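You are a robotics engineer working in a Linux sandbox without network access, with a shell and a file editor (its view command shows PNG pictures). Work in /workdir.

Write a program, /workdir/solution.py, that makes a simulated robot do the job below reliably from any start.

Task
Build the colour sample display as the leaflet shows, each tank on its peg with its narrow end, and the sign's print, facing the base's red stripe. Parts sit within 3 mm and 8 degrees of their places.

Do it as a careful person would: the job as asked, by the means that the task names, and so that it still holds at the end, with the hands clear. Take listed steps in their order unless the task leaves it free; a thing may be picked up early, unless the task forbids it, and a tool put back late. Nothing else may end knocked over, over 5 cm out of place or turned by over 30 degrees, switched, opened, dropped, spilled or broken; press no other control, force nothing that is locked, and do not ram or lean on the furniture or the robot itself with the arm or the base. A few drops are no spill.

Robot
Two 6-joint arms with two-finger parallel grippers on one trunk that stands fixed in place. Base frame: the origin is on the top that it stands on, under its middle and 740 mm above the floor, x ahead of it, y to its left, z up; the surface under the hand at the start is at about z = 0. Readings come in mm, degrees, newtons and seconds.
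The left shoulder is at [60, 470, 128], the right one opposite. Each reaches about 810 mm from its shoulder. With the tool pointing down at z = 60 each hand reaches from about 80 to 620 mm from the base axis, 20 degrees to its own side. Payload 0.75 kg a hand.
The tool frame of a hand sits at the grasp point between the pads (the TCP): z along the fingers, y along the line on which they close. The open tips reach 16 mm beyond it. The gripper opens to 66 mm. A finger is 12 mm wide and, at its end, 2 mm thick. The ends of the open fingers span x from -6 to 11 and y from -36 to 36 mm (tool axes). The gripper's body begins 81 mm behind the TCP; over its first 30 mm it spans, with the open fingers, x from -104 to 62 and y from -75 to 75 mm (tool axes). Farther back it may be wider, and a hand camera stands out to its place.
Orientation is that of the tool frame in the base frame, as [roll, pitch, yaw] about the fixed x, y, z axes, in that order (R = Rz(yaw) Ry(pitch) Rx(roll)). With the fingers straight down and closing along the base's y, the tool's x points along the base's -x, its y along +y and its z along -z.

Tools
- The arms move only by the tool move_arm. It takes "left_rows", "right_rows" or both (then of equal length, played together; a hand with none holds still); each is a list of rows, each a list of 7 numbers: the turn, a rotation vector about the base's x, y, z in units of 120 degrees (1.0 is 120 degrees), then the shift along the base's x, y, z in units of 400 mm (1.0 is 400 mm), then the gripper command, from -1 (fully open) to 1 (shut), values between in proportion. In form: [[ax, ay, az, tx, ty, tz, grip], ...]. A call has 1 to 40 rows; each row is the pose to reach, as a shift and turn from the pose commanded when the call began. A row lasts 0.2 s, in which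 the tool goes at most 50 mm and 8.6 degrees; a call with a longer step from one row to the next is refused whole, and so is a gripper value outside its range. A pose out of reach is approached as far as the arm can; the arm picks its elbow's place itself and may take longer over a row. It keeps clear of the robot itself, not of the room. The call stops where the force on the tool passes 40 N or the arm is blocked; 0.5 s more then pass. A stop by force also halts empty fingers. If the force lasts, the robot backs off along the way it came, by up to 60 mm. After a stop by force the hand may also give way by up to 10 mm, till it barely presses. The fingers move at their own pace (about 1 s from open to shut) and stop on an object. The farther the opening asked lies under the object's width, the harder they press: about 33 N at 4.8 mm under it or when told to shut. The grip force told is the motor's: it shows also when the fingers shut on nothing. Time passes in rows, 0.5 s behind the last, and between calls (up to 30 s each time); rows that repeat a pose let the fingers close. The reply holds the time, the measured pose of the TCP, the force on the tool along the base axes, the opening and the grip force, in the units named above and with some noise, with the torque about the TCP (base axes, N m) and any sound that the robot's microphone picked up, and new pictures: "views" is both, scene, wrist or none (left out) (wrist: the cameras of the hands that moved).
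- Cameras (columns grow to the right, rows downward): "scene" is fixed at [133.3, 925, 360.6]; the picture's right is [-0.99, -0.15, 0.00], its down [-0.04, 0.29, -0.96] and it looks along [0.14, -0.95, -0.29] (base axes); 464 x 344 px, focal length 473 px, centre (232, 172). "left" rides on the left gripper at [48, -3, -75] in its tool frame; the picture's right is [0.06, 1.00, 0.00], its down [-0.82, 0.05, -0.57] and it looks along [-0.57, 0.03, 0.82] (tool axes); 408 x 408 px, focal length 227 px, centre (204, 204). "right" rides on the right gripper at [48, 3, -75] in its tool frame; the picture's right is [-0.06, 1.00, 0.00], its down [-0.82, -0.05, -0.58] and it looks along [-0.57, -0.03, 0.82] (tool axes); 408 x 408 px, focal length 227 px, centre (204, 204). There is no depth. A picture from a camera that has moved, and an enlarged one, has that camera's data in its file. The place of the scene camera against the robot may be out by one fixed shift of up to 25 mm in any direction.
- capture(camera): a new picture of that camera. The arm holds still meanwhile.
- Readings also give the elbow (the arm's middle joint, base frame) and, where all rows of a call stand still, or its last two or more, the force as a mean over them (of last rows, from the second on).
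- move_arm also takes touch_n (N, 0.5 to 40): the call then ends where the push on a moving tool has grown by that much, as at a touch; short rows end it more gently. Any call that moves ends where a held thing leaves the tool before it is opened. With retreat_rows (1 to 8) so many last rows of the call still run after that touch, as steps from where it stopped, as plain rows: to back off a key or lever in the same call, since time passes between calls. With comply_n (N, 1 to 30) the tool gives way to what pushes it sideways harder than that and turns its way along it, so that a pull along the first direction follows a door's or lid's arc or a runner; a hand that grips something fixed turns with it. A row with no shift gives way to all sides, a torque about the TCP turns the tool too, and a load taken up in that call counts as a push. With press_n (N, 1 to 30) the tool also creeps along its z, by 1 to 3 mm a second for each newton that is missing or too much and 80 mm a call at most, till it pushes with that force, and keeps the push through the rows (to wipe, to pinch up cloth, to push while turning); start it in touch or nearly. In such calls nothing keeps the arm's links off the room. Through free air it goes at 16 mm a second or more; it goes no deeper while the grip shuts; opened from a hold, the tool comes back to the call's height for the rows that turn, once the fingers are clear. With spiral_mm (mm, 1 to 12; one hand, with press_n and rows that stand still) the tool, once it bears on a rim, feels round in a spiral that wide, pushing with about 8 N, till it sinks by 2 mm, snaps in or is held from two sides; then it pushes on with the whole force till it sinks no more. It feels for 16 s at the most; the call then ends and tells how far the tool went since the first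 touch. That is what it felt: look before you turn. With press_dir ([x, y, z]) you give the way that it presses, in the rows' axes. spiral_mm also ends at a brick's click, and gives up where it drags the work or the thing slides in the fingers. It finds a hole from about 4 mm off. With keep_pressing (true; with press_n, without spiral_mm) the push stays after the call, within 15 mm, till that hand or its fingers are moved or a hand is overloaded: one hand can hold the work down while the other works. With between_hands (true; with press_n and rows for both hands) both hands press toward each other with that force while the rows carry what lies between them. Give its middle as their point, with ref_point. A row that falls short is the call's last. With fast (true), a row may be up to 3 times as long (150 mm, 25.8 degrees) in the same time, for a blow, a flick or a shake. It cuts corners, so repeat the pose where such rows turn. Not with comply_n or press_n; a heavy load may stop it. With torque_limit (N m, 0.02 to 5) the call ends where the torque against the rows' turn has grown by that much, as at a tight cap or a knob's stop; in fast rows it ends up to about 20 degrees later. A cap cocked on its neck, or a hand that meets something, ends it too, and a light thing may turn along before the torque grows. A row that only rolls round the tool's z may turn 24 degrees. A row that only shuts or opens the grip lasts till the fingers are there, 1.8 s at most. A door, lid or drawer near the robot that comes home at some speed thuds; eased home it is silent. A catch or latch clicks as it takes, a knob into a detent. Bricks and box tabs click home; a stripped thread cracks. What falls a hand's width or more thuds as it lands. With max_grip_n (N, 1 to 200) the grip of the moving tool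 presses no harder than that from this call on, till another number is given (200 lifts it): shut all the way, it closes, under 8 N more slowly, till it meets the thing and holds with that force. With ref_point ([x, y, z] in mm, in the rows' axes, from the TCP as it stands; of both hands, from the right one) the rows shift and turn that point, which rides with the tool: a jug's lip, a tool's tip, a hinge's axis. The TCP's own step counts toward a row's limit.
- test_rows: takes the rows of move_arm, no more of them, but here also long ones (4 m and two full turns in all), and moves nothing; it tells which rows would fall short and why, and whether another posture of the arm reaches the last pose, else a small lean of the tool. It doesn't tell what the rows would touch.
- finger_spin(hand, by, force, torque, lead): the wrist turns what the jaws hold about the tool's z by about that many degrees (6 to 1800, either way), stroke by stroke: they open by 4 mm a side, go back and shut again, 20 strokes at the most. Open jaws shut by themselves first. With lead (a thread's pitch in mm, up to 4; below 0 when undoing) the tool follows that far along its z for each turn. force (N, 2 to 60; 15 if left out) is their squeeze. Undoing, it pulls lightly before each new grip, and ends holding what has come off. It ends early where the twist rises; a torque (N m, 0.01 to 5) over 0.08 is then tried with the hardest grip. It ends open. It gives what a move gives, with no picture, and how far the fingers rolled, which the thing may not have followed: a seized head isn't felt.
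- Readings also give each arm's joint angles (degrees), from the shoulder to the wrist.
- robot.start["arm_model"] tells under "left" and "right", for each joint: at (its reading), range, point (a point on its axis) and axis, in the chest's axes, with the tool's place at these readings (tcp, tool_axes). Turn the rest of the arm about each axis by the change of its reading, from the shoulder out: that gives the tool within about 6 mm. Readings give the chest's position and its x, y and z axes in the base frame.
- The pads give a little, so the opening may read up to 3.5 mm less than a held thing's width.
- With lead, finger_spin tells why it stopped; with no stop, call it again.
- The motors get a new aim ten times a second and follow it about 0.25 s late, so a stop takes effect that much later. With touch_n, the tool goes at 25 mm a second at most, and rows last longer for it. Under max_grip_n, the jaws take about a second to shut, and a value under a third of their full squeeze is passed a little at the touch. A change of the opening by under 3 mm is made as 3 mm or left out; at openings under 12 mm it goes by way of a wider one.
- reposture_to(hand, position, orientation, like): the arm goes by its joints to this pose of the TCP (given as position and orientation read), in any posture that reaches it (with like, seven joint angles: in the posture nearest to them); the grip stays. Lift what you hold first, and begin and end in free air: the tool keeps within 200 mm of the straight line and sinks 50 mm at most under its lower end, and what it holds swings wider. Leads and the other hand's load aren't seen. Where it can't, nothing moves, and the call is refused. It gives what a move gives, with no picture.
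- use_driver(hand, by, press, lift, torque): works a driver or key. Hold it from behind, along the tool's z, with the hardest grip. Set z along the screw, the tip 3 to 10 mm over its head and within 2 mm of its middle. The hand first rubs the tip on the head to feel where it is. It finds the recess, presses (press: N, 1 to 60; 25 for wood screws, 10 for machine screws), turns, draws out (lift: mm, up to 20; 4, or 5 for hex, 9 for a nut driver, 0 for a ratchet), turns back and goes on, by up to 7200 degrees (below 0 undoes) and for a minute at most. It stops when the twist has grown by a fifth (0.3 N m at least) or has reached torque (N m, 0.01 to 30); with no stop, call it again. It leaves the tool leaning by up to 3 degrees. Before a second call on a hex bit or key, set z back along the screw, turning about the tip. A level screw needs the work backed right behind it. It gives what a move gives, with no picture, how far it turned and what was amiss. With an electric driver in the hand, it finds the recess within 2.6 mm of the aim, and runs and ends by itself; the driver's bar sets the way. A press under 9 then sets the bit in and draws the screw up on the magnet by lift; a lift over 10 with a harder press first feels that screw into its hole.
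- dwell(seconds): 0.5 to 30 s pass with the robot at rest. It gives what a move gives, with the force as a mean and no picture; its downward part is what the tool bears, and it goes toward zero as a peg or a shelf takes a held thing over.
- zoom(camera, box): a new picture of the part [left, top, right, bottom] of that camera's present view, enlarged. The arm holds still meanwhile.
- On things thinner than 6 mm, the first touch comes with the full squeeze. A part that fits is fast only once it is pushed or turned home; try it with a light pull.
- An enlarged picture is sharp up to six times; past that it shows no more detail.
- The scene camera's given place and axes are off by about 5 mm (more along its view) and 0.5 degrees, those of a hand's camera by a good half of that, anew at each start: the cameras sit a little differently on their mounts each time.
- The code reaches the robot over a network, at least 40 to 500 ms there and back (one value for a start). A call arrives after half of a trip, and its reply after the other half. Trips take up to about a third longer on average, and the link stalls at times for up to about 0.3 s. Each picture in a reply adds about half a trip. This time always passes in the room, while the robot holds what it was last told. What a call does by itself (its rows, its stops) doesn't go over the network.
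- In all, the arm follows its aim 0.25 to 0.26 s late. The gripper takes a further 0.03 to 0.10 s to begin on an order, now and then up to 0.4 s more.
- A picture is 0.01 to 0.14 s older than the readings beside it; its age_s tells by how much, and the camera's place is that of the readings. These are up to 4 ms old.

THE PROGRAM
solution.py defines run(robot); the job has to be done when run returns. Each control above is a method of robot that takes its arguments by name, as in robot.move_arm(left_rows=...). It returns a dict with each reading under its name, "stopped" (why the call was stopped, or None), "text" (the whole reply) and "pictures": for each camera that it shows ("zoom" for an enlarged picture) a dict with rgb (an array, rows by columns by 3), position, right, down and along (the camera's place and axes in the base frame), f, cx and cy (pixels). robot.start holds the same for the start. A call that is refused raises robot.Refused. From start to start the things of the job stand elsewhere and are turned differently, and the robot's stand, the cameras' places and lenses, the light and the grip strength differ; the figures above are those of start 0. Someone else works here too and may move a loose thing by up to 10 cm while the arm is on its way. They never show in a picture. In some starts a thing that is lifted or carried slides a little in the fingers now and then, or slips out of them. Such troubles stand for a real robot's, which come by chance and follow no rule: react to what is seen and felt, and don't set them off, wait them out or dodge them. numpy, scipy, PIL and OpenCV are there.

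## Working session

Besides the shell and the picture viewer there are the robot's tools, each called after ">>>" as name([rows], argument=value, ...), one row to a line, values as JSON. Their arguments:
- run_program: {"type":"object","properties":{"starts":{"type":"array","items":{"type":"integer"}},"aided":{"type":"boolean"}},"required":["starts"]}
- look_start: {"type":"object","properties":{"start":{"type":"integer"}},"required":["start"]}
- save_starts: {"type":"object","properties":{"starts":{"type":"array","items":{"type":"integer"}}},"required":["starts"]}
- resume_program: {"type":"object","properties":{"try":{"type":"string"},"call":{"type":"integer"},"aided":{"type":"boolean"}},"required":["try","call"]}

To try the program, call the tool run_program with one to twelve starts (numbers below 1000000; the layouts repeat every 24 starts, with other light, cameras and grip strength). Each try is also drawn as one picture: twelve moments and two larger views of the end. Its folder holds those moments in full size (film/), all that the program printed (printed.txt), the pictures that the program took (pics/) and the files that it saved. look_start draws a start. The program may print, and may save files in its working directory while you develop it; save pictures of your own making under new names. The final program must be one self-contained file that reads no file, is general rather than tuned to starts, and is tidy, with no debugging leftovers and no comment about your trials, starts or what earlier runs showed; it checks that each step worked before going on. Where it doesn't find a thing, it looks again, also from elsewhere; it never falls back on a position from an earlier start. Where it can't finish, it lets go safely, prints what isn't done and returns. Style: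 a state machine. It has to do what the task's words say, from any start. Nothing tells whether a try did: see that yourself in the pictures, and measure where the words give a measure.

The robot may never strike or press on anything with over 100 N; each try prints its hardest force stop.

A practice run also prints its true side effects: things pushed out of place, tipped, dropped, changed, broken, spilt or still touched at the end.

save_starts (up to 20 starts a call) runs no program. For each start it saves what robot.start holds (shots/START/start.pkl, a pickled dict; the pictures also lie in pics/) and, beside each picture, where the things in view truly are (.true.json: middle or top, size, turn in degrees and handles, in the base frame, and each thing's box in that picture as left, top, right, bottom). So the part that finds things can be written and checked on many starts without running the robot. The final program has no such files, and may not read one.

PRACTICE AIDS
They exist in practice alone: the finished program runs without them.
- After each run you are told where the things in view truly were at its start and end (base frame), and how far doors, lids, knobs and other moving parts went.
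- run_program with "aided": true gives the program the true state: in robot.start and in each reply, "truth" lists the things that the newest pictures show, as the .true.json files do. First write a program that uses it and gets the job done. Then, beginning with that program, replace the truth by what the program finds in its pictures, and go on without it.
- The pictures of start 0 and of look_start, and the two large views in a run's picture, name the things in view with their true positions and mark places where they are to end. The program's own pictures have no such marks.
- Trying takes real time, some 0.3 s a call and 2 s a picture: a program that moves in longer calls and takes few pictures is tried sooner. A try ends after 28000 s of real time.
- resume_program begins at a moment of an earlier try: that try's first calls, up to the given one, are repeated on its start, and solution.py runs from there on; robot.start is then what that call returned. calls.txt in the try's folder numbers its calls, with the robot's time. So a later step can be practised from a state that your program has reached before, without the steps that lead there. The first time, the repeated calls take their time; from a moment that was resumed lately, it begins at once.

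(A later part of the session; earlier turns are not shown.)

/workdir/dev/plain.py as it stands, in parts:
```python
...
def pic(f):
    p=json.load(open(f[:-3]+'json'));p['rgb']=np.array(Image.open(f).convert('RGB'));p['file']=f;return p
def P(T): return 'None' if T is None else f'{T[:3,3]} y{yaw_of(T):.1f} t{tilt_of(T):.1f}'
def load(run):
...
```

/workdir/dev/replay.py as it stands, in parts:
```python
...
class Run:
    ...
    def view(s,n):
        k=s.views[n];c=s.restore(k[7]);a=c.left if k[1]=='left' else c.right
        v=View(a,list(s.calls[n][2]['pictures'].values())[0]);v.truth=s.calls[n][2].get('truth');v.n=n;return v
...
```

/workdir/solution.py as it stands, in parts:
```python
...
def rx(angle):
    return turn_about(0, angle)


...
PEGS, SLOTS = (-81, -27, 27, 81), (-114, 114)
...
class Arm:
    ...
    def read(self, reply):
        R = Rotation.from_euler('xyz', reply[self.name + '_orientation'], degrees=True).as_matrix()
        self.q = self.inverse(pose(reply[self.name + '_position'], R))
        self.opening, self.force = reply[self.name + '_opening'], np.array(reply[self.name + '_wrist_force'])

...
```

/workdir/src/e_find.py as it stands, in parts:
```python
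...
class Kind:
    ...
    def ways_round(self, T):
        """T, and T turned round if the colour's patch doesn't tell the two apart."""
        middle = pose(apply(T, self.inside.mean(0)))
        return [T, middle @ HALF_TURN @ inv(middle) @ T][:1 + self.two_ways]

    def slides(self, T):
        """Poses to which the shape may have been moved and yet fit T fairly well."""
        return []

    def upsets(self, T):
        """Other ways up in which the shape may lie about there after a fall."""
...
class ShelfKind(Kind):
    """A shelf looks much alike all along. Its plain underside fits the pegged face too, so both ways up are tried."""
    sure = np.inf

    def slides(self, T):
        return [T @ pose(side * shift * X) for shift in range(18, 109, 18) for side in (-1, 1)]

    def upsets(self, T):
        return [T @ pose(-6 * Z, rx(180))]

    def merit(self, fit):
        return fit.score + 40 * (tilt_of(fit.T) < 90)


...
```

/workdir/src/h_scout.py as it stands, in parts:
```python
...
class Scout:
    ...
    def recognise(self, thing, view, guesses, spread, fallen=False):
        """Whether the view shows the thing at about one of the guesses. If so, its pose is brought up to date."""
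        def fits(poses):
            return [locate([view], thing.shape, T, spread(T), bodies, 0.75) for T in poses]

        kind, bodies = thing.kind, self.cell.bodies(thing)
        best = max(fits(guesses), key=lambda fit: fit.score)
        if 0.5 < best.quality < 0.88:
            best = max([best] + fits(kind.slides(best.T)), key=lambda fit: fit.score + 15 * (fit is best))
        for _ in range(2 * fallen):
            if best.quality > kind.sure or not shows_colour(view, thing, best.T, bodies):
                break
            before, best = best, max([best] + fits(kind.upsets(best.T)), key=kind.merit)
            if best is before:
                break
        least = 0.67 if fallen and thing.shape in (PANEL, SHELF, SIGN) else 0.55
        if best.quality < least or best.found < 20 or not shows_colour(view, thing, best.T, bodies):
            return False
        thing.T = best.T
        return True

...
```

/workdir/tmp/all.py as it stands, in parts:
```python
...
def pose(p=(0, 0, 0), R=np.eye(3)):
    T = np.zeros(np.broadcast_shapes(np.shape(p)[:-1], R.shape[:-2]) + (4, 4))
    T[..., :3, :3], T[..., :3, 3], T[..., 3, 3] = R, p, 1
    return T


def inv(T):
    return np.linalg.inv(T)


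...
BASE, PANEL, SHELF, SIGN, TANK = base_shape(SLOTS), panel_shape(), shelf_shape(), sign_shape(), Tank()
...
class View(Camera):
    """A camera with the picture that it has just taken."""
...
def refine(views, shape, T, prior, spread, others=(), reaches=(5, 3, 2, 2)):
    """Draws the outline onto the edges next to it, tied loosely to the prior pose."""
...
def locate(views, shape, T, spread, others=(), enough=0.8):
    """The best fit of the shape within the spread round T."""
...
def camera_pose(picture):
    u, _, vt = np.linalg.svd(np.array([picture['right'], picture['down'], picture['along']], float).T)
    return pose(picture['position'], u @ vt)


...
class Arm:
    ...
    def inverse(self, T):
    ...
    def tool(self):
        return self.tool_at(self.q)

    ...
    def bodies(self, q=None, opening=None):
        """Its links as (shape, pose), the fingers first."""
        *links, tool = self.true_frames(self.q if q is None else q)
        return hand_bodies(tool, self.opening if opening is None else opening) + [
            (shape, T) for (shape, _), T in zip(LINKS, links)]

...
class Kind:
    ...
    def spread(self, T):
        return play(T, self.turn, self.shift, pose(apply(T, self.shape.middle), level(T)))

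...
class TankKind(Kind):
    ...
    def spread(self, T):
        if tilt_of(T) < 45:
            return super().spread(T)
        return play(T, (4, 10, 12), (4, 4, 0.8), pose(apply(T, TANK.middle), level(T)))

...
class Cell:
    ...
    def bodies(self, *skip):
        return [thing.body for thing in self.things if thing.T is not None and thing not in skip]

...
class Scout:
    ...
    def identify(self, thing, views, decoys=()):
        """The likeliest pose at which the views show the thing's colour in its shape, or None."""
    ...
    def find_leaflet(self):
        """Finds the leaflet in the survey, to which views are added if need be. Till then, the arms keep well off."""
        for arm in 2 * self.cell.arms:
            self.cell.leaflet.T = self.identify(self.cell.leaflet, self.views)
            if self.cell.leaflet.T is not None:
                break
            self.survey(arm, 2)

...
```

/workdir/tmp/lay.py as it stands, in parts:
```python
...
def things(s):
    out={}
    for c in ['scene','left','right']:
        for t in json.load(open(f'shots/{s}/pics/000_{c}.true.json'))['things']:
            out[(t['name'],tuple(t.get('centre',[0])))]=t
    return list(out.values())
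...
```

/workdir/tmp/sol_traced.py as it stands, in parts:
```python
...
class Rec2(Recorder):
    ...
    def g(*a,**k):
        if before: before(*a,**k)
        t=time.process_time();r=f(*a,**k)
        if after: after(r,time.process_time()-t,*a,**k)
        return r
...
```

View /workdir/tmp/o.png

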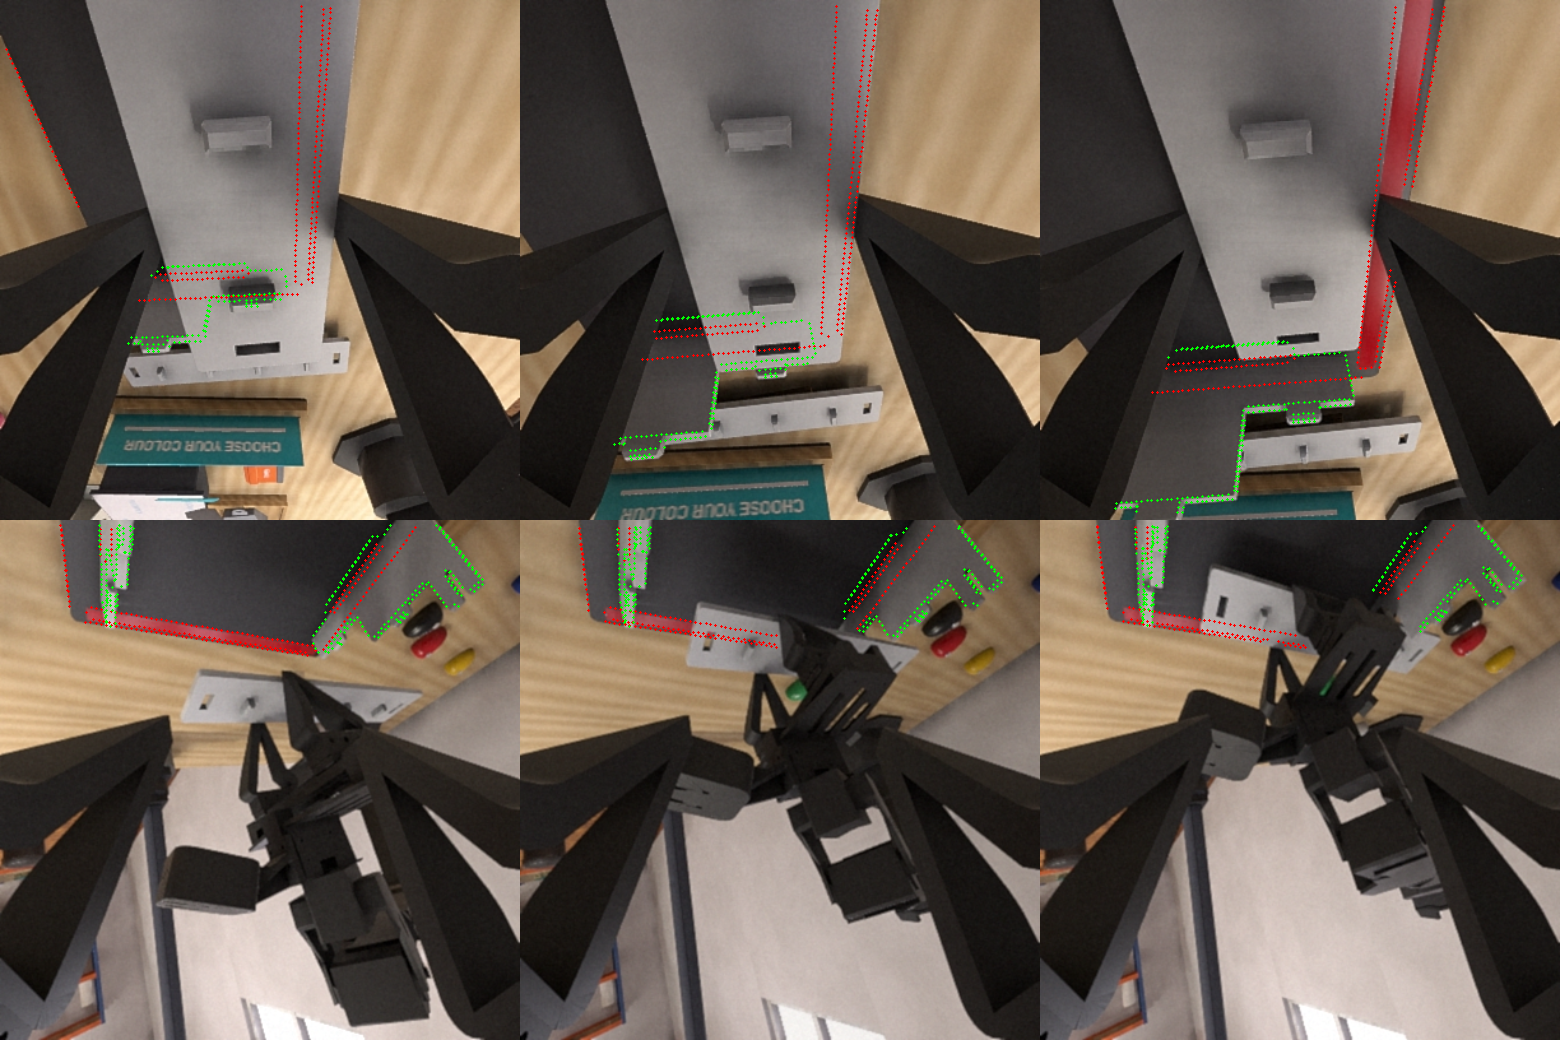

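```bash
cd /workdir && cat > dev/r6.py <<'E'
from plain import *
b=load('036_start234');c,sc=b.cell,b.scout;sc.find_leaflet()
sh=c.shelves[0];T0=pose((421,-219.5,22))
for s in range(6):
    c.rng=np.random.default_rng(s);print('survey',P(sc.identify(sh,sc.views)))
for x in b.files:
    n=int(x.split('/')[-1].split('_')[0])
    if n in(193,195,350,353):
        p=pic(x);a=c.right;a.q=a.inverse(camera_pose(p)@inv(a.nominal_mount));a.opening=66;v=View(a,p);bodies=c.bodies(sh)
        print(n,'tool',a.tool[:3,3])
        sp=sh.kind.spread if n in(193,350) else lambda T:.6*sh.kind.spread(T)
        for d in(-54,0,54,108):
            t=time.time();T=T0@pose(d*X);g=locate([v],SHELF,T,sp(T),bodies,.75);t1=time.time();h=refine([v],SHELF,T,T,sp(T),bodies)
            print('  ',d,P(g.T),f'q{g.quality:.2f} s{g.score:.0f} weakest {g.weakest:.2f} {t1-t:.2f}s | refine q{h.quality:.2f} s{h.score:.0f} {time.time()-t1:.2f}s')
E
cd dev && python3 r6.py
```

```text
survey [ 420.5 -219.3   22.1] y179.7 t5.5
survey [327.4 217.2  21.5] y8.6 t2.6
survey [ 420.6 -219.9   22. ] y-0.2 t0.9
survey [327.3 217.2  21.3] y8.6 t2.8
survey [327.2 217.4  21.6] y-171.3 t0.5
survey [ 420.5 -219.3   22.1] y-0.3 t5.3
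193 tool [ 394.8 -241.7  181.3]
   -54 [ 367.3 -219.2   22.1] y-0.3 t0.6 q0.78 s130 weakest 0.46 0.03s | refine q0.78 s130 0.04s
   0 [ 421.3 -219.6   22.5] y-0.3 t0.1 q0.81 s181 weakest 0.61 0.04s | refine q0.81 s181 0.04s
   54 [ 473.2 -218.9   16.1] y-0.4 t11.8 q0.72 s122 weakest 0.38 0.77s | refine q0.65 s85 0.02s
   108 [ 526.2 -219.3   18.1] y-0.2 t10.3 q0.71 s102 weakest 0.39 0.71s | refine q0.65 s71 0.03s
195 tool [ 476.9 -235.7   98.3]
   -54 [ 367.3 -220.    22.9] y-0.3 t1.6 q0.75 s117 weakest 0.29 0.62s | refine q0.75 s116 0.03s
   0 [ 421.4 -220.4   22.3] y-0.3 t0.3 q0.90 s196 weakest 0.66 0.03s | refine q0.90 s196 0.03s
   54 [ 475.3 -220.6   22.7] y-0.3 t1.5 q0.83 s222 weakest 0.55 0.03s | refine q0.83 s222 0.03s
   108 [ 529.3 -220.9   22.5] y-0.3 t1.5 q0.74 s183 weakest 0.40 0.58s | refine q0.74 s183 0.04s
350 tool [ 386.3 -209.9  150.5]
   -54 [ 368.1 -219.4   22. ] y0.6 t0.4 q0.76 s144 weakest 0.43 0.02s | refine q0.76 s144 0.03s
   0 [ 422.1 -218.9   22.1] y0.6 t0.3 q0.84 s219 weakest 0.62 0.03s | refine q0.84 s219 0.03s
   54 [ 471.9 -218.5   18.8] y0.7 t9.1 q0.69 s138 weakest 0.44 0.53s | refine q0.63 s92 0.03s
   108 [ 533.6 -218.2   17.5] y0.6 t9.3 q0.68 s93 weakest 0.33 0.53s | refine q0.61 s59 0.02s
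353 tool [ 500.5 -205.5  102.4]
   -54 [ 368.6 -220.    22. ] y0.6 t0.2 q0.72 s83 weakest 0.35 0.61s | refine q0.69 s70 0.03s
   0 [ 421.3 -219.5   21.6] y0.6 t1.0 q0.85 s186 weakest 0.65 0.03s | refine q0.85 s186 0.03s
   54 [ 475.1 -218.9   22. ] y0.5 t0.5 q0.79 s169 weakest 0.59 0.03s | refine q0.79 s169 0.03s
   108 [ 529.1 -218.4   21.9] y0.5 t0.4 q0.78 s170 weakest 0.60 0.03s | refine q0.78 s170 0.04s
```

```bash
cd /workdir && grep -n "PEGS\|54" src/b_shapes.py src/f_cell.py | head; grep -n "ways_round" -r src; ls runs | grep -v "^03[3-6]" | while read r; do ls runs/$r | grep -q -i "log\|trace\|pkl" && echo $r; done | tail -70 | tr '\n' ' '; sed -n 1,40p dev/log.py; cat dev/lib.py | head -30
```

```text
src/b_shapes.py:147:    for x in PEGS:
src/b_shapes.py:170:PEGS, SLOTS = (-81, -27, 27, 81), (-114, 114)
src/f_cell.py:51:                  + [(x, y, z) for y, z in ((28, 74), (-36, 36)) for x in PEGS] + [(0, 70, 76)])
src/h_scout.py:138:                for guess in kind.ways_round(T):
src/h_scout.py:184:                there = self.recognise(thing, view, thing.kind.ways_round(thing.T), thing.kind.spread, self.wary)
src/e_find.py:68:    def ways_round(self, T):
src/e_find.py:114:        return [P @ rest for P in self.ways_round(pose(apply(T, TANK.middle) * (1, 1, 0), level(T))) for rest in rests]
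024_start140 024_start141 024_start142 024_start143 024_start144 024_start145 024_start146 024_start147 025_start148 025_start149 025_start150 025_start151 025_start152 025_start153 025_start154 025_start155 025_start156 025_start157 025_start158 025_start159 026_start160 026_start161 026_start162 026_start163 026_start164 026_start165 026_start166 026_start167 026_start168 026_start169 026_start170 026_start171 027_start172 027_start173 027_start174 027_start175 027_start176 027_start177 027_start178 027_start179 027_start180 027_start181 027_start182 027_start183 028_start151 028_start159 028_start161 028_start163 028_start169 028_start180 029_start151 029_start159 029_start161 029_start163 029_start169 029_start180 031_start189 031_start190 032_start196 032_start197 032_start198 032_start199 032_start200 032_start201 032_start202 032_start203 032_start204 032_start205 032_start213 032_start214 import pickle,glob,zlib,os,json,numpy as np
from PIL import Image
def rundir(run):
    a,_,b=str(run).partition('_');return glob.glob(f'/workdir/runs/{int(a):03d}_start{b or "*"}')[0]
class Pic(dict):
    def __missing__(s,k):
        if k=='rgb': return np.array(Image.open(s['file']).convert('RGB'))
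        raise KeyError(k)
def read(run):
    d=rundir(run);L=[]
    with open(d+'/log.pkl','rb') as f:
        while True:
            try: L.append(pickle.load(f))
            except (EOFError,pickle.UnpicklingError): break
    c=d+'/crc.json'
    if os.path.exists(c): m={int(k):v for k,v in json.load(open(c)).items()}
    else:
        m={zlib.crc32(np.array(Image.open(f).convert('RGB'))[::7,::7].tobytes()):f for f in glob.glob(d+'/pics/*.png')}
        json.dump(m,open(c,'w'))
    for n,k,r in L:
        for cam,p in r.get('pictures',{}).items(): r['pictures'][cam]=Pic(p,file=m.get(p['crc']))
    return L
import sys,glob,os
sys.path[:0]=['/workdir/dev','/workdir/tmp']
exec(compile(''.join(open(f).read() for f in sorted(glob.glob('/workdir/src/*.py'))),'/workdir/tmp/all.py','exec'))
open('/workdir/tmp/all.py','w').write(''.join(open(f).read() for f in sorted(glob.glob('/workdir/src/*.py'))))
import log,time,pickle,json
from mont import mont
np.set_printoptions(precision=2,suppress=True,linewidth=200)
def camT(p):
    u,_,v=np.linalg.svd(np.array([p['right'],p['down'],p['along']],float).T);return pose(p['position'],u@v)
def draw(view,bodies,k=1,others=(),sp=4):
    im=cv2.resize(view.rgb,None,fx=k,fy=k,interpolation=cv2.INTER_CUBIC)
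    for i,(sh,T) in enumerate(bodies):
        P,n=outline(view,sh,T,[b for j,b in enumerate(bodies) if j!=i]+list(others),sp)
        if not len(P): continue
        uv=view.project(apply(T,P));o,w=view.edges_across(uv,n,2)
        for u,oo,ww in zip(uv,o,w):
            x,y=np.round((u+.5)*k-.5).astype(int);im[y:y+1+(k>1),x:x+1+(k>1)]=(0,255,0) if ww>.3 and abs(oo)<1.2 else (255,0,255)
    return im
```

```bash
cd /workdir && cat > dev/r7.py <<'E'
"""shelf inspections of traced runs: the fit at the shelf's pose against those one pitch to either side"""
from replay import *
import sys
for run in sys.argv[1:]:
    try: R=Run(run)
    except Exception as e: print(run,'unreadable');continue
    st=R.states
    for k,nx in zip(st,st[1:]):
        if k[1]!='find_part' or k[3]['part'] not in(5,6) or nx[1]!='make_plan': continue
        ns=[n for n in R.views if k[2]<n<=nx[2]]
        if not ns: continue
        try: v=R.view(ns[-1])
        except Exception as e: print(run,'no view');continue
        c=R.cell;sh=c.things[k[3]['part']];T0=nx[3]['things'][k[3]['part']][0];bodies=c.bodies(sh)
        F=[locate([v],SHELF,T,sh.kind.spread(T),bodies,.75) for T in (T0@pose(d*X) for d in(0,-54,54))]
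        print(run,*(f'| q{f.quality:.2f} s{f.score:4.0f} w{f.weakest:.2f}' for f in F),'  dq %.2f ds %.0f'%(F[0].quality-max(f.quality for f in F[1:]),F[0].score-max(f.score for f in F[1:])),flush=True)
E
cd dev && export OMP_NUM_THREADS=1 OPENBLAS_NUM_THREADS=1 && (timeout 100 python3 r7.py 32_{196..205} 32_213 32_214 27_{172..183} > ../tmp/r7a.txt 2>&1 & timeout 100 python3 r7.py 26_{160..171} 25_{148..159} > ../tmp/r7b.txt 2>&1; wait); cat ../tmp/r7a.txt ../tmp/r7b.txt | sort -k17,17n | awk '{print}' | head -100
```

```text
25_148 | q0.90 s 262 w0.77 | q0.65 s  95 w0.12 | q0.69 s 125 w0.28   dq 0.21 ds 138
25_148 | q0.94 s 282 w0.77 | q0.72 s 128 w0.36 | q0.76 s 148 w0.14   dq 0.18 ds 134
25_149 | q0.89 s 267 w0.68 | q0.70 s 130 w0.20 | q0.68 s 111 w0.40   dq 0.18 ds 137
25_149 | q0.93 s 271 w0.82 | q0.68 s 103 w0.27 | q0.69 s 121 w0.41   dq 0.24 ds 151
25_150 | q0.81 s 208 w0.70 | q0.73 s 119 w0.27 | q0.63 s  86 w0.24   dq 0.09 ds 89
25_150 | q0.93 s 258 w0.78 | q0.73 s 134 w0.48 | q0.72 s 105 w0.41   dq 0.20 ds 123
25_151 | q0.87 s 232 w0.81 | q0.69 s 112 w0.37 | q0.62 s  82 w0.10   dq 0.19 ds 120
25_151 | q0.94 s 271 w0.86 | q0.71 s 123 w0.43 | q0.75 s 142 w0.38   dq 0.19 ds 129
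25_152 | q0.89 s 240 w0.76 | q0.67 s 109 w0.37 | q0.65 s  86 w0.36   dq 0.22 ds 131
25_152 | q0.91 s 275 w0.78 | q0.67 s 102 w0.29 | q0.70 s 137 w0.33   dq 0.21 ds 138
25_153 | q0.75 s 142 w0.67 | q0.56 s  33 w0.16 | q0.58 s  48 w0.16   dq 0.17 ds 94
25_153 | q0.91 s 239 w0.80 | q0.77 s 129 w0.47 | q0.61 s  68 w0.09   dq 0.14 ds 109
25_154 | q0.91 s 298 w0.68 | q0.74 s 155 w0.12 | q0.71 s 130 w0.32   dq 0.17 ds 143
25_154 | q0.95 s 276 w0.81 | q0.79 s 163 w0.34 | q0.73 s 124 w0.41   dq 0.16 ds 113
26_160 | q0.90 s 271 w0.74 | q0.68 s 113 w0.34 | q0.71 s 132 w0.21   dq 0.19 ds 139
26_160 | q0.91 s 282 w0.76 | q0.70 s 124 w0.35 | q0.75 s 164 w0.43   dq 0.16 ds 118
26_161 | q0.84 s 189 w0.69 | q0.61 s  61 w0.17 | q0.63 s  69 w0.34   dq 0.22 ds 120
26_161 | q0.93 s 299 w0.75 | q0.70 s 118 w0.32 | q0.72 s 142 w0.28   dq 0.21 ds 157
26_162 | q0.91 s 261 w0.78 | q0.73 s 134 w0.33 | q0.76 s 134 w0.25   dq 0.15 ds 127
26_162 | q0.92 s 273 w0.74 | q0.71 s 134 w0.30 | q0.66 s  96 w0.31   dq 0.21 ds 139
26_163 | q0.90 s 200 w0.80 | q0.66 s  78 w0.29 | q0.68 s 117 w0.11   dq 0.22 ds 83
26_163 | q0.93 s 295 w0.78 | q0.75 s 160 w0.29 | q0.68 s 114 w0.30   dq 0.18 ds 135
26_164 | q0.79 s 171 w0.64 | q0.67 s  98 w0.19 | q0.68 s 103 w0.22   dq 0.10 ds 68
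26_164 | q0.93 s 248 w0.84 | q0.61 s  66 w0.11 | q0.74 s 163 w0.44   dq 0.19 ds 85
26_165 | q0.90 s 211 w0.78 | q0.68 s 116 w0.14 | q0.65 s  81 w0.20   dq 0.22 ds 95
26_165 | q0.93 s 258 w0.79 | q0.72 s 122 w0.43 | q0.70 s 129 w0.33   dq 0.21 ds 130
26_166 | q0.83 s 253 w0.58 | q0.65 s 106 w0.34 | q0.77 s 177 w0.33   dq 0.05 ds 76
26_166 | q0.87 s 271 w0.75 | q0.64 s  87 w0.29 | q0.70 s 135 w0.18   dq 0.17 ds 137
26_167 | q0.76 s 167 w0.65 | q0.77 s 148 w0.22 | q0.71 s 124 w0.40   dq -0.01 ds 18
26_167 | q0.91 s 286 w0.74 | q0.69 s 124 w0.27 | q0.71 s 129 w0.42   dq 0.21 ds 157
26_168 | q0.82 s 161 w0.66 | q0.61 s  73 w0.10 | q0.67 s 104 w0.34   dq 0.15 ds 56
26_168 | q0.86 s 288 w0.66 | q0.66 s 108 w0.28 | q0.77 s 184 w0.33   dq 0.09 ds 104
26_169 | q0.77 s 188 w0.70 | q0.77 s 163 w0.10 | q0.68 s 108 w0.13   dq 0.01 ds 24
26_169 | q0.85 s 256 w0.68 | q0.68 s 124 w0.29 | q0.65 s  95 w0.30   dq 0.17 ds 132
26_170 | q0.91 s 282 w0.82 | q0.69 s 121 w0.37 | q0.75 s 164 w0.40   dq 0.16 ds 118
26_170 | q0.92 s 332 w0.82 | q0.72 s 163 w0.32 | q0.70 s 127 w0.33   dq 0.20 ds 170
26_171 | q0.77 s 149 w0.49 | q0.58 s  44 w0.33 | q0.59 s  49 w0.20   dq 0.18 ds 100
26_171 | q0.83 s 236 w0.65 | q0.64 s  99 w0.25 | q0.65 s  92 w0.32   dq 0.18 ds 137
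27_172 | q0.89 s 267 w0.82 | q0.71 s 134 w0.38 | q0.65 s  96 w0.12   dq 0.18 ds 133
27_172 | q0.91 s 177 w0.73 | q0.66 s  79 w0.36 | q0.60 s  38 w0.33   dq 0.24 ds 97
27_173 | q0.85 s 230 w0.76 | q0.65 s  97 w0.26 | q0.60 s  61 w0.28   dq 0.20 ds 133
27_173 | q0.91 s 279 w0.74 | q0.75 s 153 w0.11 | q0.73 s 138 w0.30   dq 0.16 ds 125
27_174 | q0.90 s 269 w0.72 | q0.65 s 105 w0.20 | q0.64 s  95 w0.08   dq 0.25 ds 165
27_174 | q0.93 s 304 w0.78 | q0.69 s 122 w0.10 | q0.77 s 171 w0.34   dq 0.16 ds 133
27_175 | q0.81 s 191 w0.70 | q0.68 s 100 w0.31 | q0.65 s  95 w0.28   dq 0.13 ds 90
27_175 | q0.85 s 258 w0.67 | q0.66 s 114 w0.16 | q0.63 s  75 w0.32   dq 0.19 ds 144
27_176 | q0.92 s 260 w0.73 | q0.79 s 149 w0.28 | q0.78 s 154 w0.17   dq 0.13 ds 105
32_196 | q0.79 s 209 w0.68 | q0.67 s 105 w0.29 | q0.75 s 163 w0.35   dq 0.04 ds 45
32_196 | q0.87 s 254 w0.78 | q0.65 s 101 w0.30 | q0.58 s  58 w0.13   dq 0.21 ds 152
32_197 | q0.79 s 170 w0.66 | q0.70 s 118 w0.22 | q0.67 s  96 w0.37   dq 0.09 ds 52
32_197 | q0.81 s 221 w0.60 | q0.67 s 105 w0.27 | q0.72 s 135 w0.32   dq 0.10 ds 87
32_198 | q0.62 s  75 w0.12 | q0.81 s 178 w0.58 | q0.56 s  34 w0.11   dq -0.19 ds -103
32_198 | q0.84 s 230 w0.72 | q0.71 s 117 w0.29 | q0.71 s 125 w0.20   dq 0.13 ds 105
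32_199 | q0.87 s 278 w0.75 | q0.67 s 125 w0.34 | q0.67 s 108 w0.35   dq 0.20 ds 153
32_199 | q0.91 s 283 w0.76 | q0.75 s 164 w0.29 | q0.71 s 127 w0.34   dq 0.16 ds 119
32_200 | q0.86 s 226 w0.79 | q0.67 s 105 w0.45 | q0.63 s  87 w0.13   dq 0.19 ds 122
32_200 | q0.94 s 316 w0.81 | q0.69 s 123 w0.08 | q0.69 s 134 w0.16   dq 0.25 ds 182
32_201 | q0.93 s 284 w0.76 | q0.77 s 157 w0.34 | q0.75 s 160 w0.40   dq 0.16 ds 124
32_201 | q0.93 s 294 w0.70 | q0.82 s 178 w0.51 | q0.76 s 163 w0.31   dq 0.12 ds 116
32_202 | q0.92 s 273 w0.75 | q0.64 s  92 w0.09 | q0.65 s  98 w0.33   dq 0.27 ds 175
32_202 | q0.93 s 320 w0.85 | q0.69 s 118 w0.41 | q0.72 s 162 w0.40   dq 0.21 ds 157
32_203 | q0.79 s 173 w0.64 | q0.70 s 114 w0.32 | q0.72 s 117 w0.35   dq 0.07 ds 56
32_203 | q0.84 s 212 w0.67 | q0.68 s 111 w0.38 | q0.65 s  87 w0.37   dq 0.16 ds 101
32_204 | q0.90 s 267 w0.63 | q0.70 s 126 w0.13 | q0.72 s 140 w0.26   dq 0.18 ds 127
32_204 | q0.93 s 247 w0.77 | q0.76 s 141 w0.31 | q0.76 s 126 w0.33   dq 0.17 ds 106
32_205 | q0.91 s 275 w0.74 | q0.70 s 122 w0.39 | q0.71 s 134 w0.24   dq 0.20 ds 141
32_205 | q0.92 s 284 w0.78 | q0.73 s 132 w0.38 | q0.78 s 176 w0.33   dq 0.13 ds 108
32_213 | q0.77 s 172 w0.69 | q0.57 s  48 w0.12 | q0.61 s  67 w0.19   dq 0.16 ds 105
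32_213 | q0.92 s 295 w0.78 | q0.73 s 148 w0.36 | q0.72 s 145 w0.41   dq 0.19 ds 147
32_214 | q0.83 s 209 w0.71 | q0.68 s 110 w0.33 | q0.77 s 149 w0.45   dq 0.06 ds 60
32_214 | q0.91 s 275 w0.72 | q0.71 s 139 w0.32 | q0.70 s 131 w0.39   dq 0.20 ds 136
```

```bash
cd /workdir && python3 - <<'E'
import re
p='src/e_find.py';s=open(p).read()
s=s.replace('''    def slides(self, T):
        """Poses to which the shape may have been moved and yet fit T fairly well."""
        return []

''','')
s=s.replace('''    def slides(self, T):
        return [T @ pose(side * shift * X) for shift in range(18, 109, 18) for side in (-1, 1)]
''','''    def lookalikes(self, T):
        return [T @ pose(pegs * (PEGS[1] - PEGS[0]) * X) for pegs in (0, -1, 1)]
''')
s=s.replace('ways_round','lookalikes')
s=s.replace('"""T, and T turned round if the colour\'s patch doesn\'t tell the two apart."""','"""T, and the poses that the colour\'s patch doesn\'t tell from it, such as T turned round."""')
s=s.replace('"""A shelf looks much alike all along. Its plain underside fits the pegged face too, so both ways up are tried."""','"""A shelf looks much alike one peg farther on. Its plain underside fits the pegged face too."""')
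open(p,'w').write(s)
p='src/h_scout.py';s=open(p).read()
s=s.replace('''        if 0.5 < best.quality < 0.88:
            best = max([best] + fits(kind.slides(best.T)), key=lambda fit: fit.score + 15 * (fit is best))
''','').replace('ways_round','lookalikes')
open(p,'w').write(s)
E
cat dev/build.py; python3 dev/build.py; diff tmp/solution_035.py solution.py; cat > dev/r8.py <<'E'
from plain import *
b=load('036_start234');c,sc=b.cell,b.scout;sc.find_leaflet()
sh=c.shelves[0]
for s in range(2):
    t=time.time();c.rng=np.random.default_rng(s);print('survey',P(sc.identify(sh,sc.views)),f'{time.time()-t:.1f}s')
for x in b.files:
    n=int(x.split('/')[-1].split('_')[0])
    if n in(193,350):
        p=pic(x);a=c.right;a.q=a.inverse(camera_pose(p)@inv(a.nominal_mount));a.opening=66;v=View(a,p)
        for T in (pose((475,-219.5,22)),pose((473,-219,16),rx(11)),pose((367,-219.5,22)),pose((421,-219.5,22))):
            t=time.time();r=sc.recognise(sh,v,sh.kind.lookalikes(T),sh.kind.spread);print(n,T[0,3],r,P(sh.T),f'{time.time()-t:.1f}s')
E
cd dev; python3 r8.py
```

```text
import sys,glob
src=''.join(open(f).read() for f in sorted(glob.glob('/workdir/src/*.py')))
if len(sys.argv)>1:
    src+='\n\n'+open('/workdir/dev/rec.py').read()+''.join('\n\n'+open(a).read() for a in sys.argv[1:])
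open('/workdir/solution.py','w').write(src)
1032,1033c1032,1033
<     def ways_round(self, T):
<         """T, and T turned round if the colour's patch doesn't tell the two apart."""
---
>     def lookalikes(self, T):
>         """T, and the poses that the colour's patch doesn't tell from it, such as T turned round."""
1051c1051
<     """The plain underside fits the pegged face as well, so both ways up are always tried."""
---
>     """A shelf looks much alike one peg farther on. Its plain underside fits the pegged face too."""
1053a1054,1056
>     def lookalikes(self, T):
>         return [T @ pose(pegs * (PEGS[1] - PEGS[0]) * X) for pegs in (0, -1, 1)]
> 
1071c1074
<         return [P @ rest for P in self.ways_round(pose(apply(T, TANK.middle) * (1, 1, 0), level(T))) for rest in rests]
---
>         return [P @ rest for P in self.lookalikes(pose(apply(T, TANK.middle) * (1, 1, 0), level(T))) for rest in rests]
1565c1568
<                 for guess in kind.ways_round(T):
---
>                 for guess in kind.lookalikes(T):
1609c1612
<                 there = self.recognise(thing, view, thing.kind.ways_round(thing.T), thing.kind.spread, self.wary)
---
>                 there = self.recognise(thing, view, thing.kind.lookalikes(thing.T), thing.kind.spread, self.wary)
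survey [ 420.5 -219.3   22.1] y179.7 t5.5 1.1s
survey [327.4 217.2  21.5] y8.6 t2.6 1.9s
193 475.0 True [ 421.3 -219.6   22.5] y-0.3 t0.1 1.6s
193 473.0 True [ 419.2 -218.4   15.2] y-0.3 t13.4 1.8s
193 367.0 True [ 421.3 -219.6   22.5] y-0.3 t0.1 0.7s
193 421.0 True [ 421.3 -219.6   22.5] y-0.3 t0.1 0.7s
350 475.0 True [ 422.1 -218.9   22.1] y0.6 t0.3 1.5s
350 473.0 True [ 422.1 -218.9   22.1] y0.6 t0.4 1.5s
350 367.0 True [ 422.1 -218.9   22.1] y0.6 t0.3 0.7s
350 421.0 True [ 422.1 -218.9   22.1] y0.6 t0.3 0.6s
```

>>> run_program(starts=[240,241,242,243,244,245])

```text
start 240: the program ran to its end; ended at 1251 s after 676 calls; force stops 0; side effects: none; picture: runs/037_start240/film.png
truly, at the start (base frame, mm): black display base middle [227.0, 12.0, 10.0], turned -170.0 degrees; stepped side panel middle [333.0, 395.0, 64.0], turned -98.0 degrees; stepped side panel middle [339.0, 440.0, 64.0], turned -98.0 degrees; pegged shelf middle [261.0, 238.0, 20.0], turned 4.0 degrees; pegged shelf middle [279.0, -164.0, 23.0], turned 9.0 degrees; red sample tank middle [427.0, -39.0, 13.0], turned -91.0 degrees; orange sample tank middle [364.0, -290.0, 13.0], turned 129.0 degrees; yellow sample tank middle [571.0, -222.0, 13.0], turned -38.0 degrees; green sample tank middle [207.0, -266.0, 13.0], turned -85.0 degrees; blue sample tank middle [123.0, -280.0, 13.0], turned 34.0 degrees; purple sample tank middle [284.0, -338.0, 13.0], turned -86.0 degrees; black sample tank middle [418.0, -429.0, 13.0], turned 107.0 degrees; white sample tank middle [457.0, -351.0, 13.0], turned -11.0 degrees; teal header sign middle [317.0, 352.0, 40.0], turned -8.0 degrees; shelf rest middle [279.0, -164.0, 8.0], turned 9.0 degrees; shelf rest middle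 [377.0, 231.0, 8.0], turned -19.0 degrees
truly, at the end (base frame, mm): black display base middle [227.0, 12.0, 10.0], turned -170.0 degrees; stepped side panel middle [341.0, 24.0, 66.0], turned -170.0 degrees; stepped side panel middle [116.0, -17.0, 66.0], turned -170.0 degrees; pegged shelf middle [232.0, -15.0, 95.0], turned -170.0 degrees; pegged shelf middle [221.0, 48.0, 57.0], turned -170.0 degrees; red sample tank middle [301.0, 63.0, 69.0], turned -171.0 degrees; orange sample tank middle [247.0, 52.0, 69.0], turned -168.0 degrees; green sample tank middle [141.0, 34.0, 69.0], turned -171.0 degrees; blue sample tank middle [312.0, 0.0, 107.0], turned -169.0 degrees; purple sample tank middle [259.0, -10.0, 107.0], turned -170.0 degrees; black sample tank middle [206.0, -20.0, 107.0], turned -167.0 degrees; white sample tank middle [152.0, -29.0, 107.0], turned -168.0 degrees; teal header sign middle [240.0, -57.0, 132.0], turned -170.0 degrees; teal vinyl stripe middle [352.0, 536.0, 70.0], turned -180.0 degrees; slotted rack middle [323.0, 390.0, 9.0], turned -99.0 degrees; liner block middle [409.0, 620.0, 35.0], turned -90.0 degrees

start 241: the program ran to its end; ended at 1854 s after 873 calls; force stops 0; side effects: none; picture: runs/037_start241/film.png
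truly, at the start (base frame, mm): black display base middle [311.0, 57.0, 10.0], turned -82.0 degrees; stepped side panel middle [299.0, 362.0, 64.0], turned -85.0 degrees; stepped side panel middle [295.0, 407.0, 64.0], turned -85.0 degrees; pegged shelf middle [504.0, 122.0, 15.0], turned -92.0 degrees; pegged shelf middle [400.0, -178.0, 23.0], turned 1.0 degrees; red sample tank middle [236.0, -157.0, 13.0], turned 168.0 degrees; orange sample tank middle [210.0, -284.0, 13.0], turned -86.0 degrees; yellow sample tank middle [436.0, -480.0, 13.0], turned -110.0 degrees; green sample tank middle [286.0, -262.0, 13.0], turned 1.0 degrees; blue sample tank middle [395.0, -307.0, 13.0], turned 97.0 degrees; purple sample tank middle [144.0, -362.0, 13.0], turned -54.0 degrees; black sample tank middle [356.0, -395.0, 13.0], turned 10.0 degrees; white sample tank middle [492.0, -269.0, 13.0], turned -101.0 degrees; teal header sign middle [294.0, 317.0, 40.0], turned 5.0 degrees; shelf rest middle [395.0, 248.0, 8.0], turned 3.0 degrees; shelf rest middle [400.0, -178.0, 8.0], turned 1.0 degrees
truly, at the end (base frame, mm): black display base middle [311.0, 57.0, 10.0], turned -82.0 degrees; stepped side panel middle [304.0, 171.0, 66.0], turned -82.0 degrees; stepped side panel middle [337.0, -54.0, 66.0], turned -82.0 degrees; pegged shelf middle [276.0, 52.0, 57.0], turned -82.0 degrees; pegged shelf middle [340.0, 61.0, 95.0], turned 98.0 degrees; red sample tank middle [77.0, -96.0, 13.0], turned -30.0 degrees; orange sample tank middle [272.0, 78.0, 69.0], turned -82.0 degrees; yellow sample tank middle [280.0, 26.0, 69.0], turned -81.0 degrees; green sample tank middle [288.0, -28.0, 69.0], turned -82.0 degrees; blue sample tank middle [328.0, 141.0, 107.0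], turned -81.0 degrees; purple sample tank middle [336.0, 88.0, 107.0], turned -81.0 degrees; black sample tank middle [344.0, 35.0, 107.0], turned -81.0 degrees; white sample tank middle [352.0, -18.0, 107.0], turned -80.0 degrees; teal header sign middle [381.0, 68.0, 132.0], turned -82.0 degrees; slotted rack middle [290.0, 362.0, 9.0], turned -85.0 degrees; shelf rest middle [393.0, 249.0, 8.0], turned 3.0 degrees
Not done: red tank, it does not come to lie so that it can be fitted.

start 242: the program ran to its end; ended at 996 s after 589 calls; force stops 0; side effects: none; picture: runs/037_start242/film.png
truly, at the start (base frame, mm): black display base middle [326.0, -72.0, 10.0], turned -91.0 degrees; stepped side panel middle [296.0, 325.0, 64.0], turned -88.0 degrees; stepped side panel middle [294.0, 370.0, 64.0], turned -88.0 degrees; pegged shelf middle [197.0, 168.0, 23.0], turned 169.0 degrees; pegged shelf middle [124.0, -271.0, 16.0], turned 2.0 degrees; red sample tank middle [462.0, -432.0, 13.0], turned 77.0 degrees; orange sample tank middle [466.0, -131.0, 13.0], turned -70.0 degrees; yellow sample tank middle [303.0, -398.0, 13.0], turned 50.0 degrees; green sample tank middle [495.0, -568.0, 13.0], turned -91.0 degrees; blue sample tank middle [615.0, -353.0, 13.0], turned -20.0 degrees; purple sample tank middle [472.0, -260.0, 13.0], turned -173.0 degrees; black sample tank middle [562.0, -452.0, 13.0], turned 118.0 degrees; white sample tank middle [486.0, -341.0, 13.0], turned -170.0 degrees; teal header sign middle [289.0, 280.0, 40.0], turned 2.0 degrees; shelf rest middle [265.0, 170.0, 8.0], turned -2.0 degrees; shelf rest middle [305.0, -266.0, 8.0], turned -3.0 degrees
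truly, at the end (base frame, mm): black display base middle [326.0, -72.0, 10.0], turned -91.0 degrees; stepped side panel middle [337.0, 42.0, 66.0], turned -91.0 degrees; stepped side panel middle [333.0, -186.0, 66.0], turned -91.0 degrees; pegged shelf middle [290.0, -71.0, 57.0], turned -91.0 degrees; pegged shelf middle [354.0, -73.0, 95.0], turned -91.0 degrees; red sample tank middle [292.0, 10.0, 69.0], turned -90.0 degrees; orange sample tank middle [291.0, -44.0, 69.0], turned -91.0 degrees; yellow sample tank middle [290.0, -98.0, 69.0], turned -90.0 degrees; green sample tank middle [289.0, -152.0, 69.0], turned -91.0 degrees; blue sample tank middle [356.0, 8.0, 107.0], turned -91.0 degrees; purple sample tank middle [355.0, -46.0, 107.0], turned -91.0 degrees; black sample tank middle [354.0, -100.0, 107.0], turned -90.0 degrees; white sample tank middle [353.0, -154.0, 107.0], turned -91.0 degrees; teal header sign middle [396.0, -74.0, 132.0], turned -91.0 degrees; teal vinyl stripe middle [402.0, 436.0, 70.0], turned -180.0 degrees; short black film piece middle [380.0, 512.0, 70.0], turned -180.0 degrees

start 243: the program ran to its end; ended at 1025 s after 598 calls; force stops 0; side effects: none; picture: runs/037_start243/film.png
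truly, at the start (base frame, mm): black display base middle [277.0, -36.0, 10.0], turned 4.0 degrees; stepped side panel middle [325.0, 347.0, 64.0], turned -94.0 degrees; stepped side panel middle [328.0, 391.0, 64.0], turned -94.0 degrees; pegged shelf middle [380.0, 159.0, 23.0], turned -9.0 degrees; pegged shelf middle [330.0, -247.0, 23.0], turned 9.0 degrees; red sample tank middle [403.0, -363.0, 13.0], turned -17.0 degrees; orange sample tank middle [389.0, -471.0, 13.0], turned 126.0 degrees; yellow sample tank middle [597.0, -302.0, 13.0], turned -153.0 degrees; green sample tank middle [235.0, -352.0, 13.0], turned 47.0 degrees; blue sample tank middle [500.0, -387.0, 13.0], turned 151.0 degrees; purple sample tank middle [515.0, -141.0, 13.0], turned -126.0 degrees; black sample tank middle [218.0, -438.0, 13.0], turned 179.0 degrees; white sample tank middle [485.0, -6.0, 13.0], turned -7.0 degrees; teal header sign middle [313.0, 302.0, 40.0], turned -4.0 degrees; long black film piece middle [434.0, 643.0, 70.0], turned -180.0 degrees; short black film piece middle [380.0, 562.0, 70.0], turned -180.0 degrees
truly, at the end (base frame, mm): black display base middle [277.0, -36.0, 10.0], turned 4.0 degrees; stepped side panel middle [163.0, -34.0, 66.0], turned 4.0 degrees; stepped side panel middle [390.0, -19.0, 66.0], turned 4.0 degrees; pegged shelf middle [280.0, -71.0, 57.0], turned 4.0 degrees; pegged shelf middle [275.0, -7.0, 95.0], turned -176.0 degrees; red sample tank middle [199.0, -76.0, 69.0], turned 4.0 degrees; orange sample tank middle [253.0, -73.0, 69.0], turned 3.0 degrees; yellow sample tank middle [307.0, -70.0, 69.0], turned 5.0 degrees; green sample tank middle [361.0, -66.0, 69.0], turned 2.0 degrees; purple sample tank middle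 [248.0, -9.0, 107.0], turned 4.0 degrees; black sample tank middle [302.0, -5.0, 107.0], turned 5.0 degrees; white sample tank middle [356.0, -2.0, 107.0], turned 4.0 degrees; teal header sign middle [271.0, 34.0, 132.0], turned 4.0 degrees; teal vinyl stripe middle [402.0, 486.0, 70.0], turned -180.0 degrees; short black film piece middle [380.0, 562.0, 70.0], turned -180.0 degrees; slotted rack middle [348.0, 362.0, 9.0], turned -87.0 degrees

start 244: the program ran to its end; ended at 990 s after 581 calls; force stops 0; side effects: none; picture: runs/037_start244/film.png
truly, at the start (base frame, mm): black display base middle [298.0, -23.0, 10.0], turned -83.0 degrees; stepped side panel middle [329.0, 344.0, 64.0], turned -87.0 degrees; stepped side panel middle [327.0, 389.0, 64.0], turned -87.0 degrees; pegged shelf middle [413.0, 225.0, 23.0], turned 4.0 degrees; pegged shelf middle [391.0, -226.0, 23.0], turned 2.0 degrees; red sample tank middle [509.0, -420.0, 13.0], turned -90.0 degrees; orange sample tank middle [435.0, -331.0, 13.0], turned -73.0 degrees; yellow sample tank middle [301.0, -492.0, 13.0], turned -167.0 degrees; green sample tank middle [275.0, -311.0, 13.0], turned -57.0 degrees; blue sample tank middle [353.0, -393.0, 13.0], turned -22.0 degrees; purple sample tank middle [565.0, -361.0, 13.0], turned -84.0 degrees; black sample tank middle [197.0, -402.0, 13.0], turned -11.0 degrees; white sample tank middle [468.0, -113.0, 13.0], turned -130.0 degrees; teal header sign middle [322.0, 299.0, 40.0], turned 3.0 degrees; shelf rest middle [391.0, -226.0, 8.0], turned 2.0 degrees; shelf rest middle [367.0, 228.0, 8.0], turned -12.0 degrees
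truly, at the end (base frame, mm): black display base middle [298.0, -23.0, 10.0], turned -83.0 degrees; stepped side panel middle [294.0, 92.0, 66.0], turned -83.0 degrees; stepped side panel middle [320.0, -135.0, 66.0], turned -83.0 degrees; pegged shelf middle [326.0, -20.0, 95.0], turned 96.0 degrees; pegged shelf middle [262.0, -27.0, 57.0], turned 96.0 degrees; orange sample tank middle [259.0, 0.0, 69.0], turned -81.0 degrees; yellow sample tank middle [266.0, -54.0, 69.0], turned -83.0 degrees; green sample tank middle [272.0, -108.0, 69.0], turned -83.0 degrees; blue sample tank middle [317.0, 61.0, 107.0], turned -83.0 degrees; purple sample tank middle [323.0, 7.0, 107.0], turned -84.0 degrees; black sample tank middle [329.0, -47.0, 107.0], turned -83.0 degrees; white sample tank middle [335.0, -100.0, 107.0], turned -83.0 degrees; teal header sign middle [368.0, -15.0, 132.0], turned -83.0 degrees; teal vinyl stripe middle [402.0, 486.0, 70.0], turned -180.0 degrees; short black film piece middle [380.0, 562.0, 70.0], turned -180.0 degrees; slotted rack middle [320.0, 344.0, 9.0], turned -87.0 degrees

start 245: the program ran to its end; ended at 1016 s after 605 calls; force stops 0; side effects: none; picture: runs/037_start245/film.png
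truly, at the start (base frame, mm): black display base middle [304.0, 12.0, 10.0], turned 178.0 degrees; stepped side panel middle [461.0, 352.0, 64.0], turned -102.0 degrees; stepped side panel middle [471.0, 396.0, 64.0], turned -102.0 degrees; pegged shelf middle [377.0, 170.0, 23.0], turned 2.0 degrees; pegged shelf middle [247.0, -176.0, 7.0], turned -163.0 degrees; red sample tank middle [499.0, -142.0, 13.0], turned 159.0 degrees; orange sample tank middle [438.0, -378.0, 13.0], turned -66.0 degrees; yellow sample tank middle [582.0, -478.0, 13.0], turned 27.0 degrees; green sample tank middle [529.0, -393.0, 13.0], turned 63.0 degrees; blue sample tank middle [448.0, -285.0, 13.0], turned 85.0 degrees; purple sample tank middle [572.0, -284.0, 13.0], turned -118.0 degrees; black sample tank middle [198.0, -412.0, 13.0], turned 35.0 degrees; white sample tank middle [231.0, -327.0, 13.0], turned -124.0 degrees; teal header sign middle [443.0, 310.0, 40.0], turned -12.0 degrees; shelf rest middle [376.0, -214.0, 8.0], turned -3.0 degrees; sample display leaflet middle [659.0, 16.0, 133.0], turned -92.0 degrees
truly, at the end (base frame, mm): black display base middle [304.0, 12.0, 10.0], turned 178.0 degrees; stepped side panel middle [418.0, -1.0, 66.0], turned 178.0 degrees; stepped side panel middle [190.0, 7.0, 66.0], turned 178.0 degrees; pegged shelf middle [304.0, -15.0, 95.0], turned 178.0 degrees; pegged shelf middle [306.0, 49.0, 57.0], turned -2.0 degrees; red sample tank middle [387.0, 46.0, 69.0], turned 177.0 degrees; orange sample tank middle [332.0, 48.0, 69.0], turned 178.0 degrees; yellow sample tank middle [279.0, 50.0, 69.0], turned 179.0 degrees; green sample tank middle [225.0, 52.0, 69.0], turned 179.0 degrees; blue sample tank middle [385.0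, -18.0, 107.0], turned 177.0 degrees; purple sample tank middle [331.0, -16.0, 107.0], turned 178.0 degrees; black sample tank middle [277.0, -14.0, 107.0], turned 177.0 degrees; white sample tank middle [223.0, -13.0, 107.0], turned 177.0 degrees; teal header sign middle [302.0, -57.0, 132.0], turned 178.0 degrees; slotted rack middle [452.0, 354.0, 9.0], turned -102.0 degrees; liner block middle [459.0, 570.0, 35.0], turned -90.0 degrees
```

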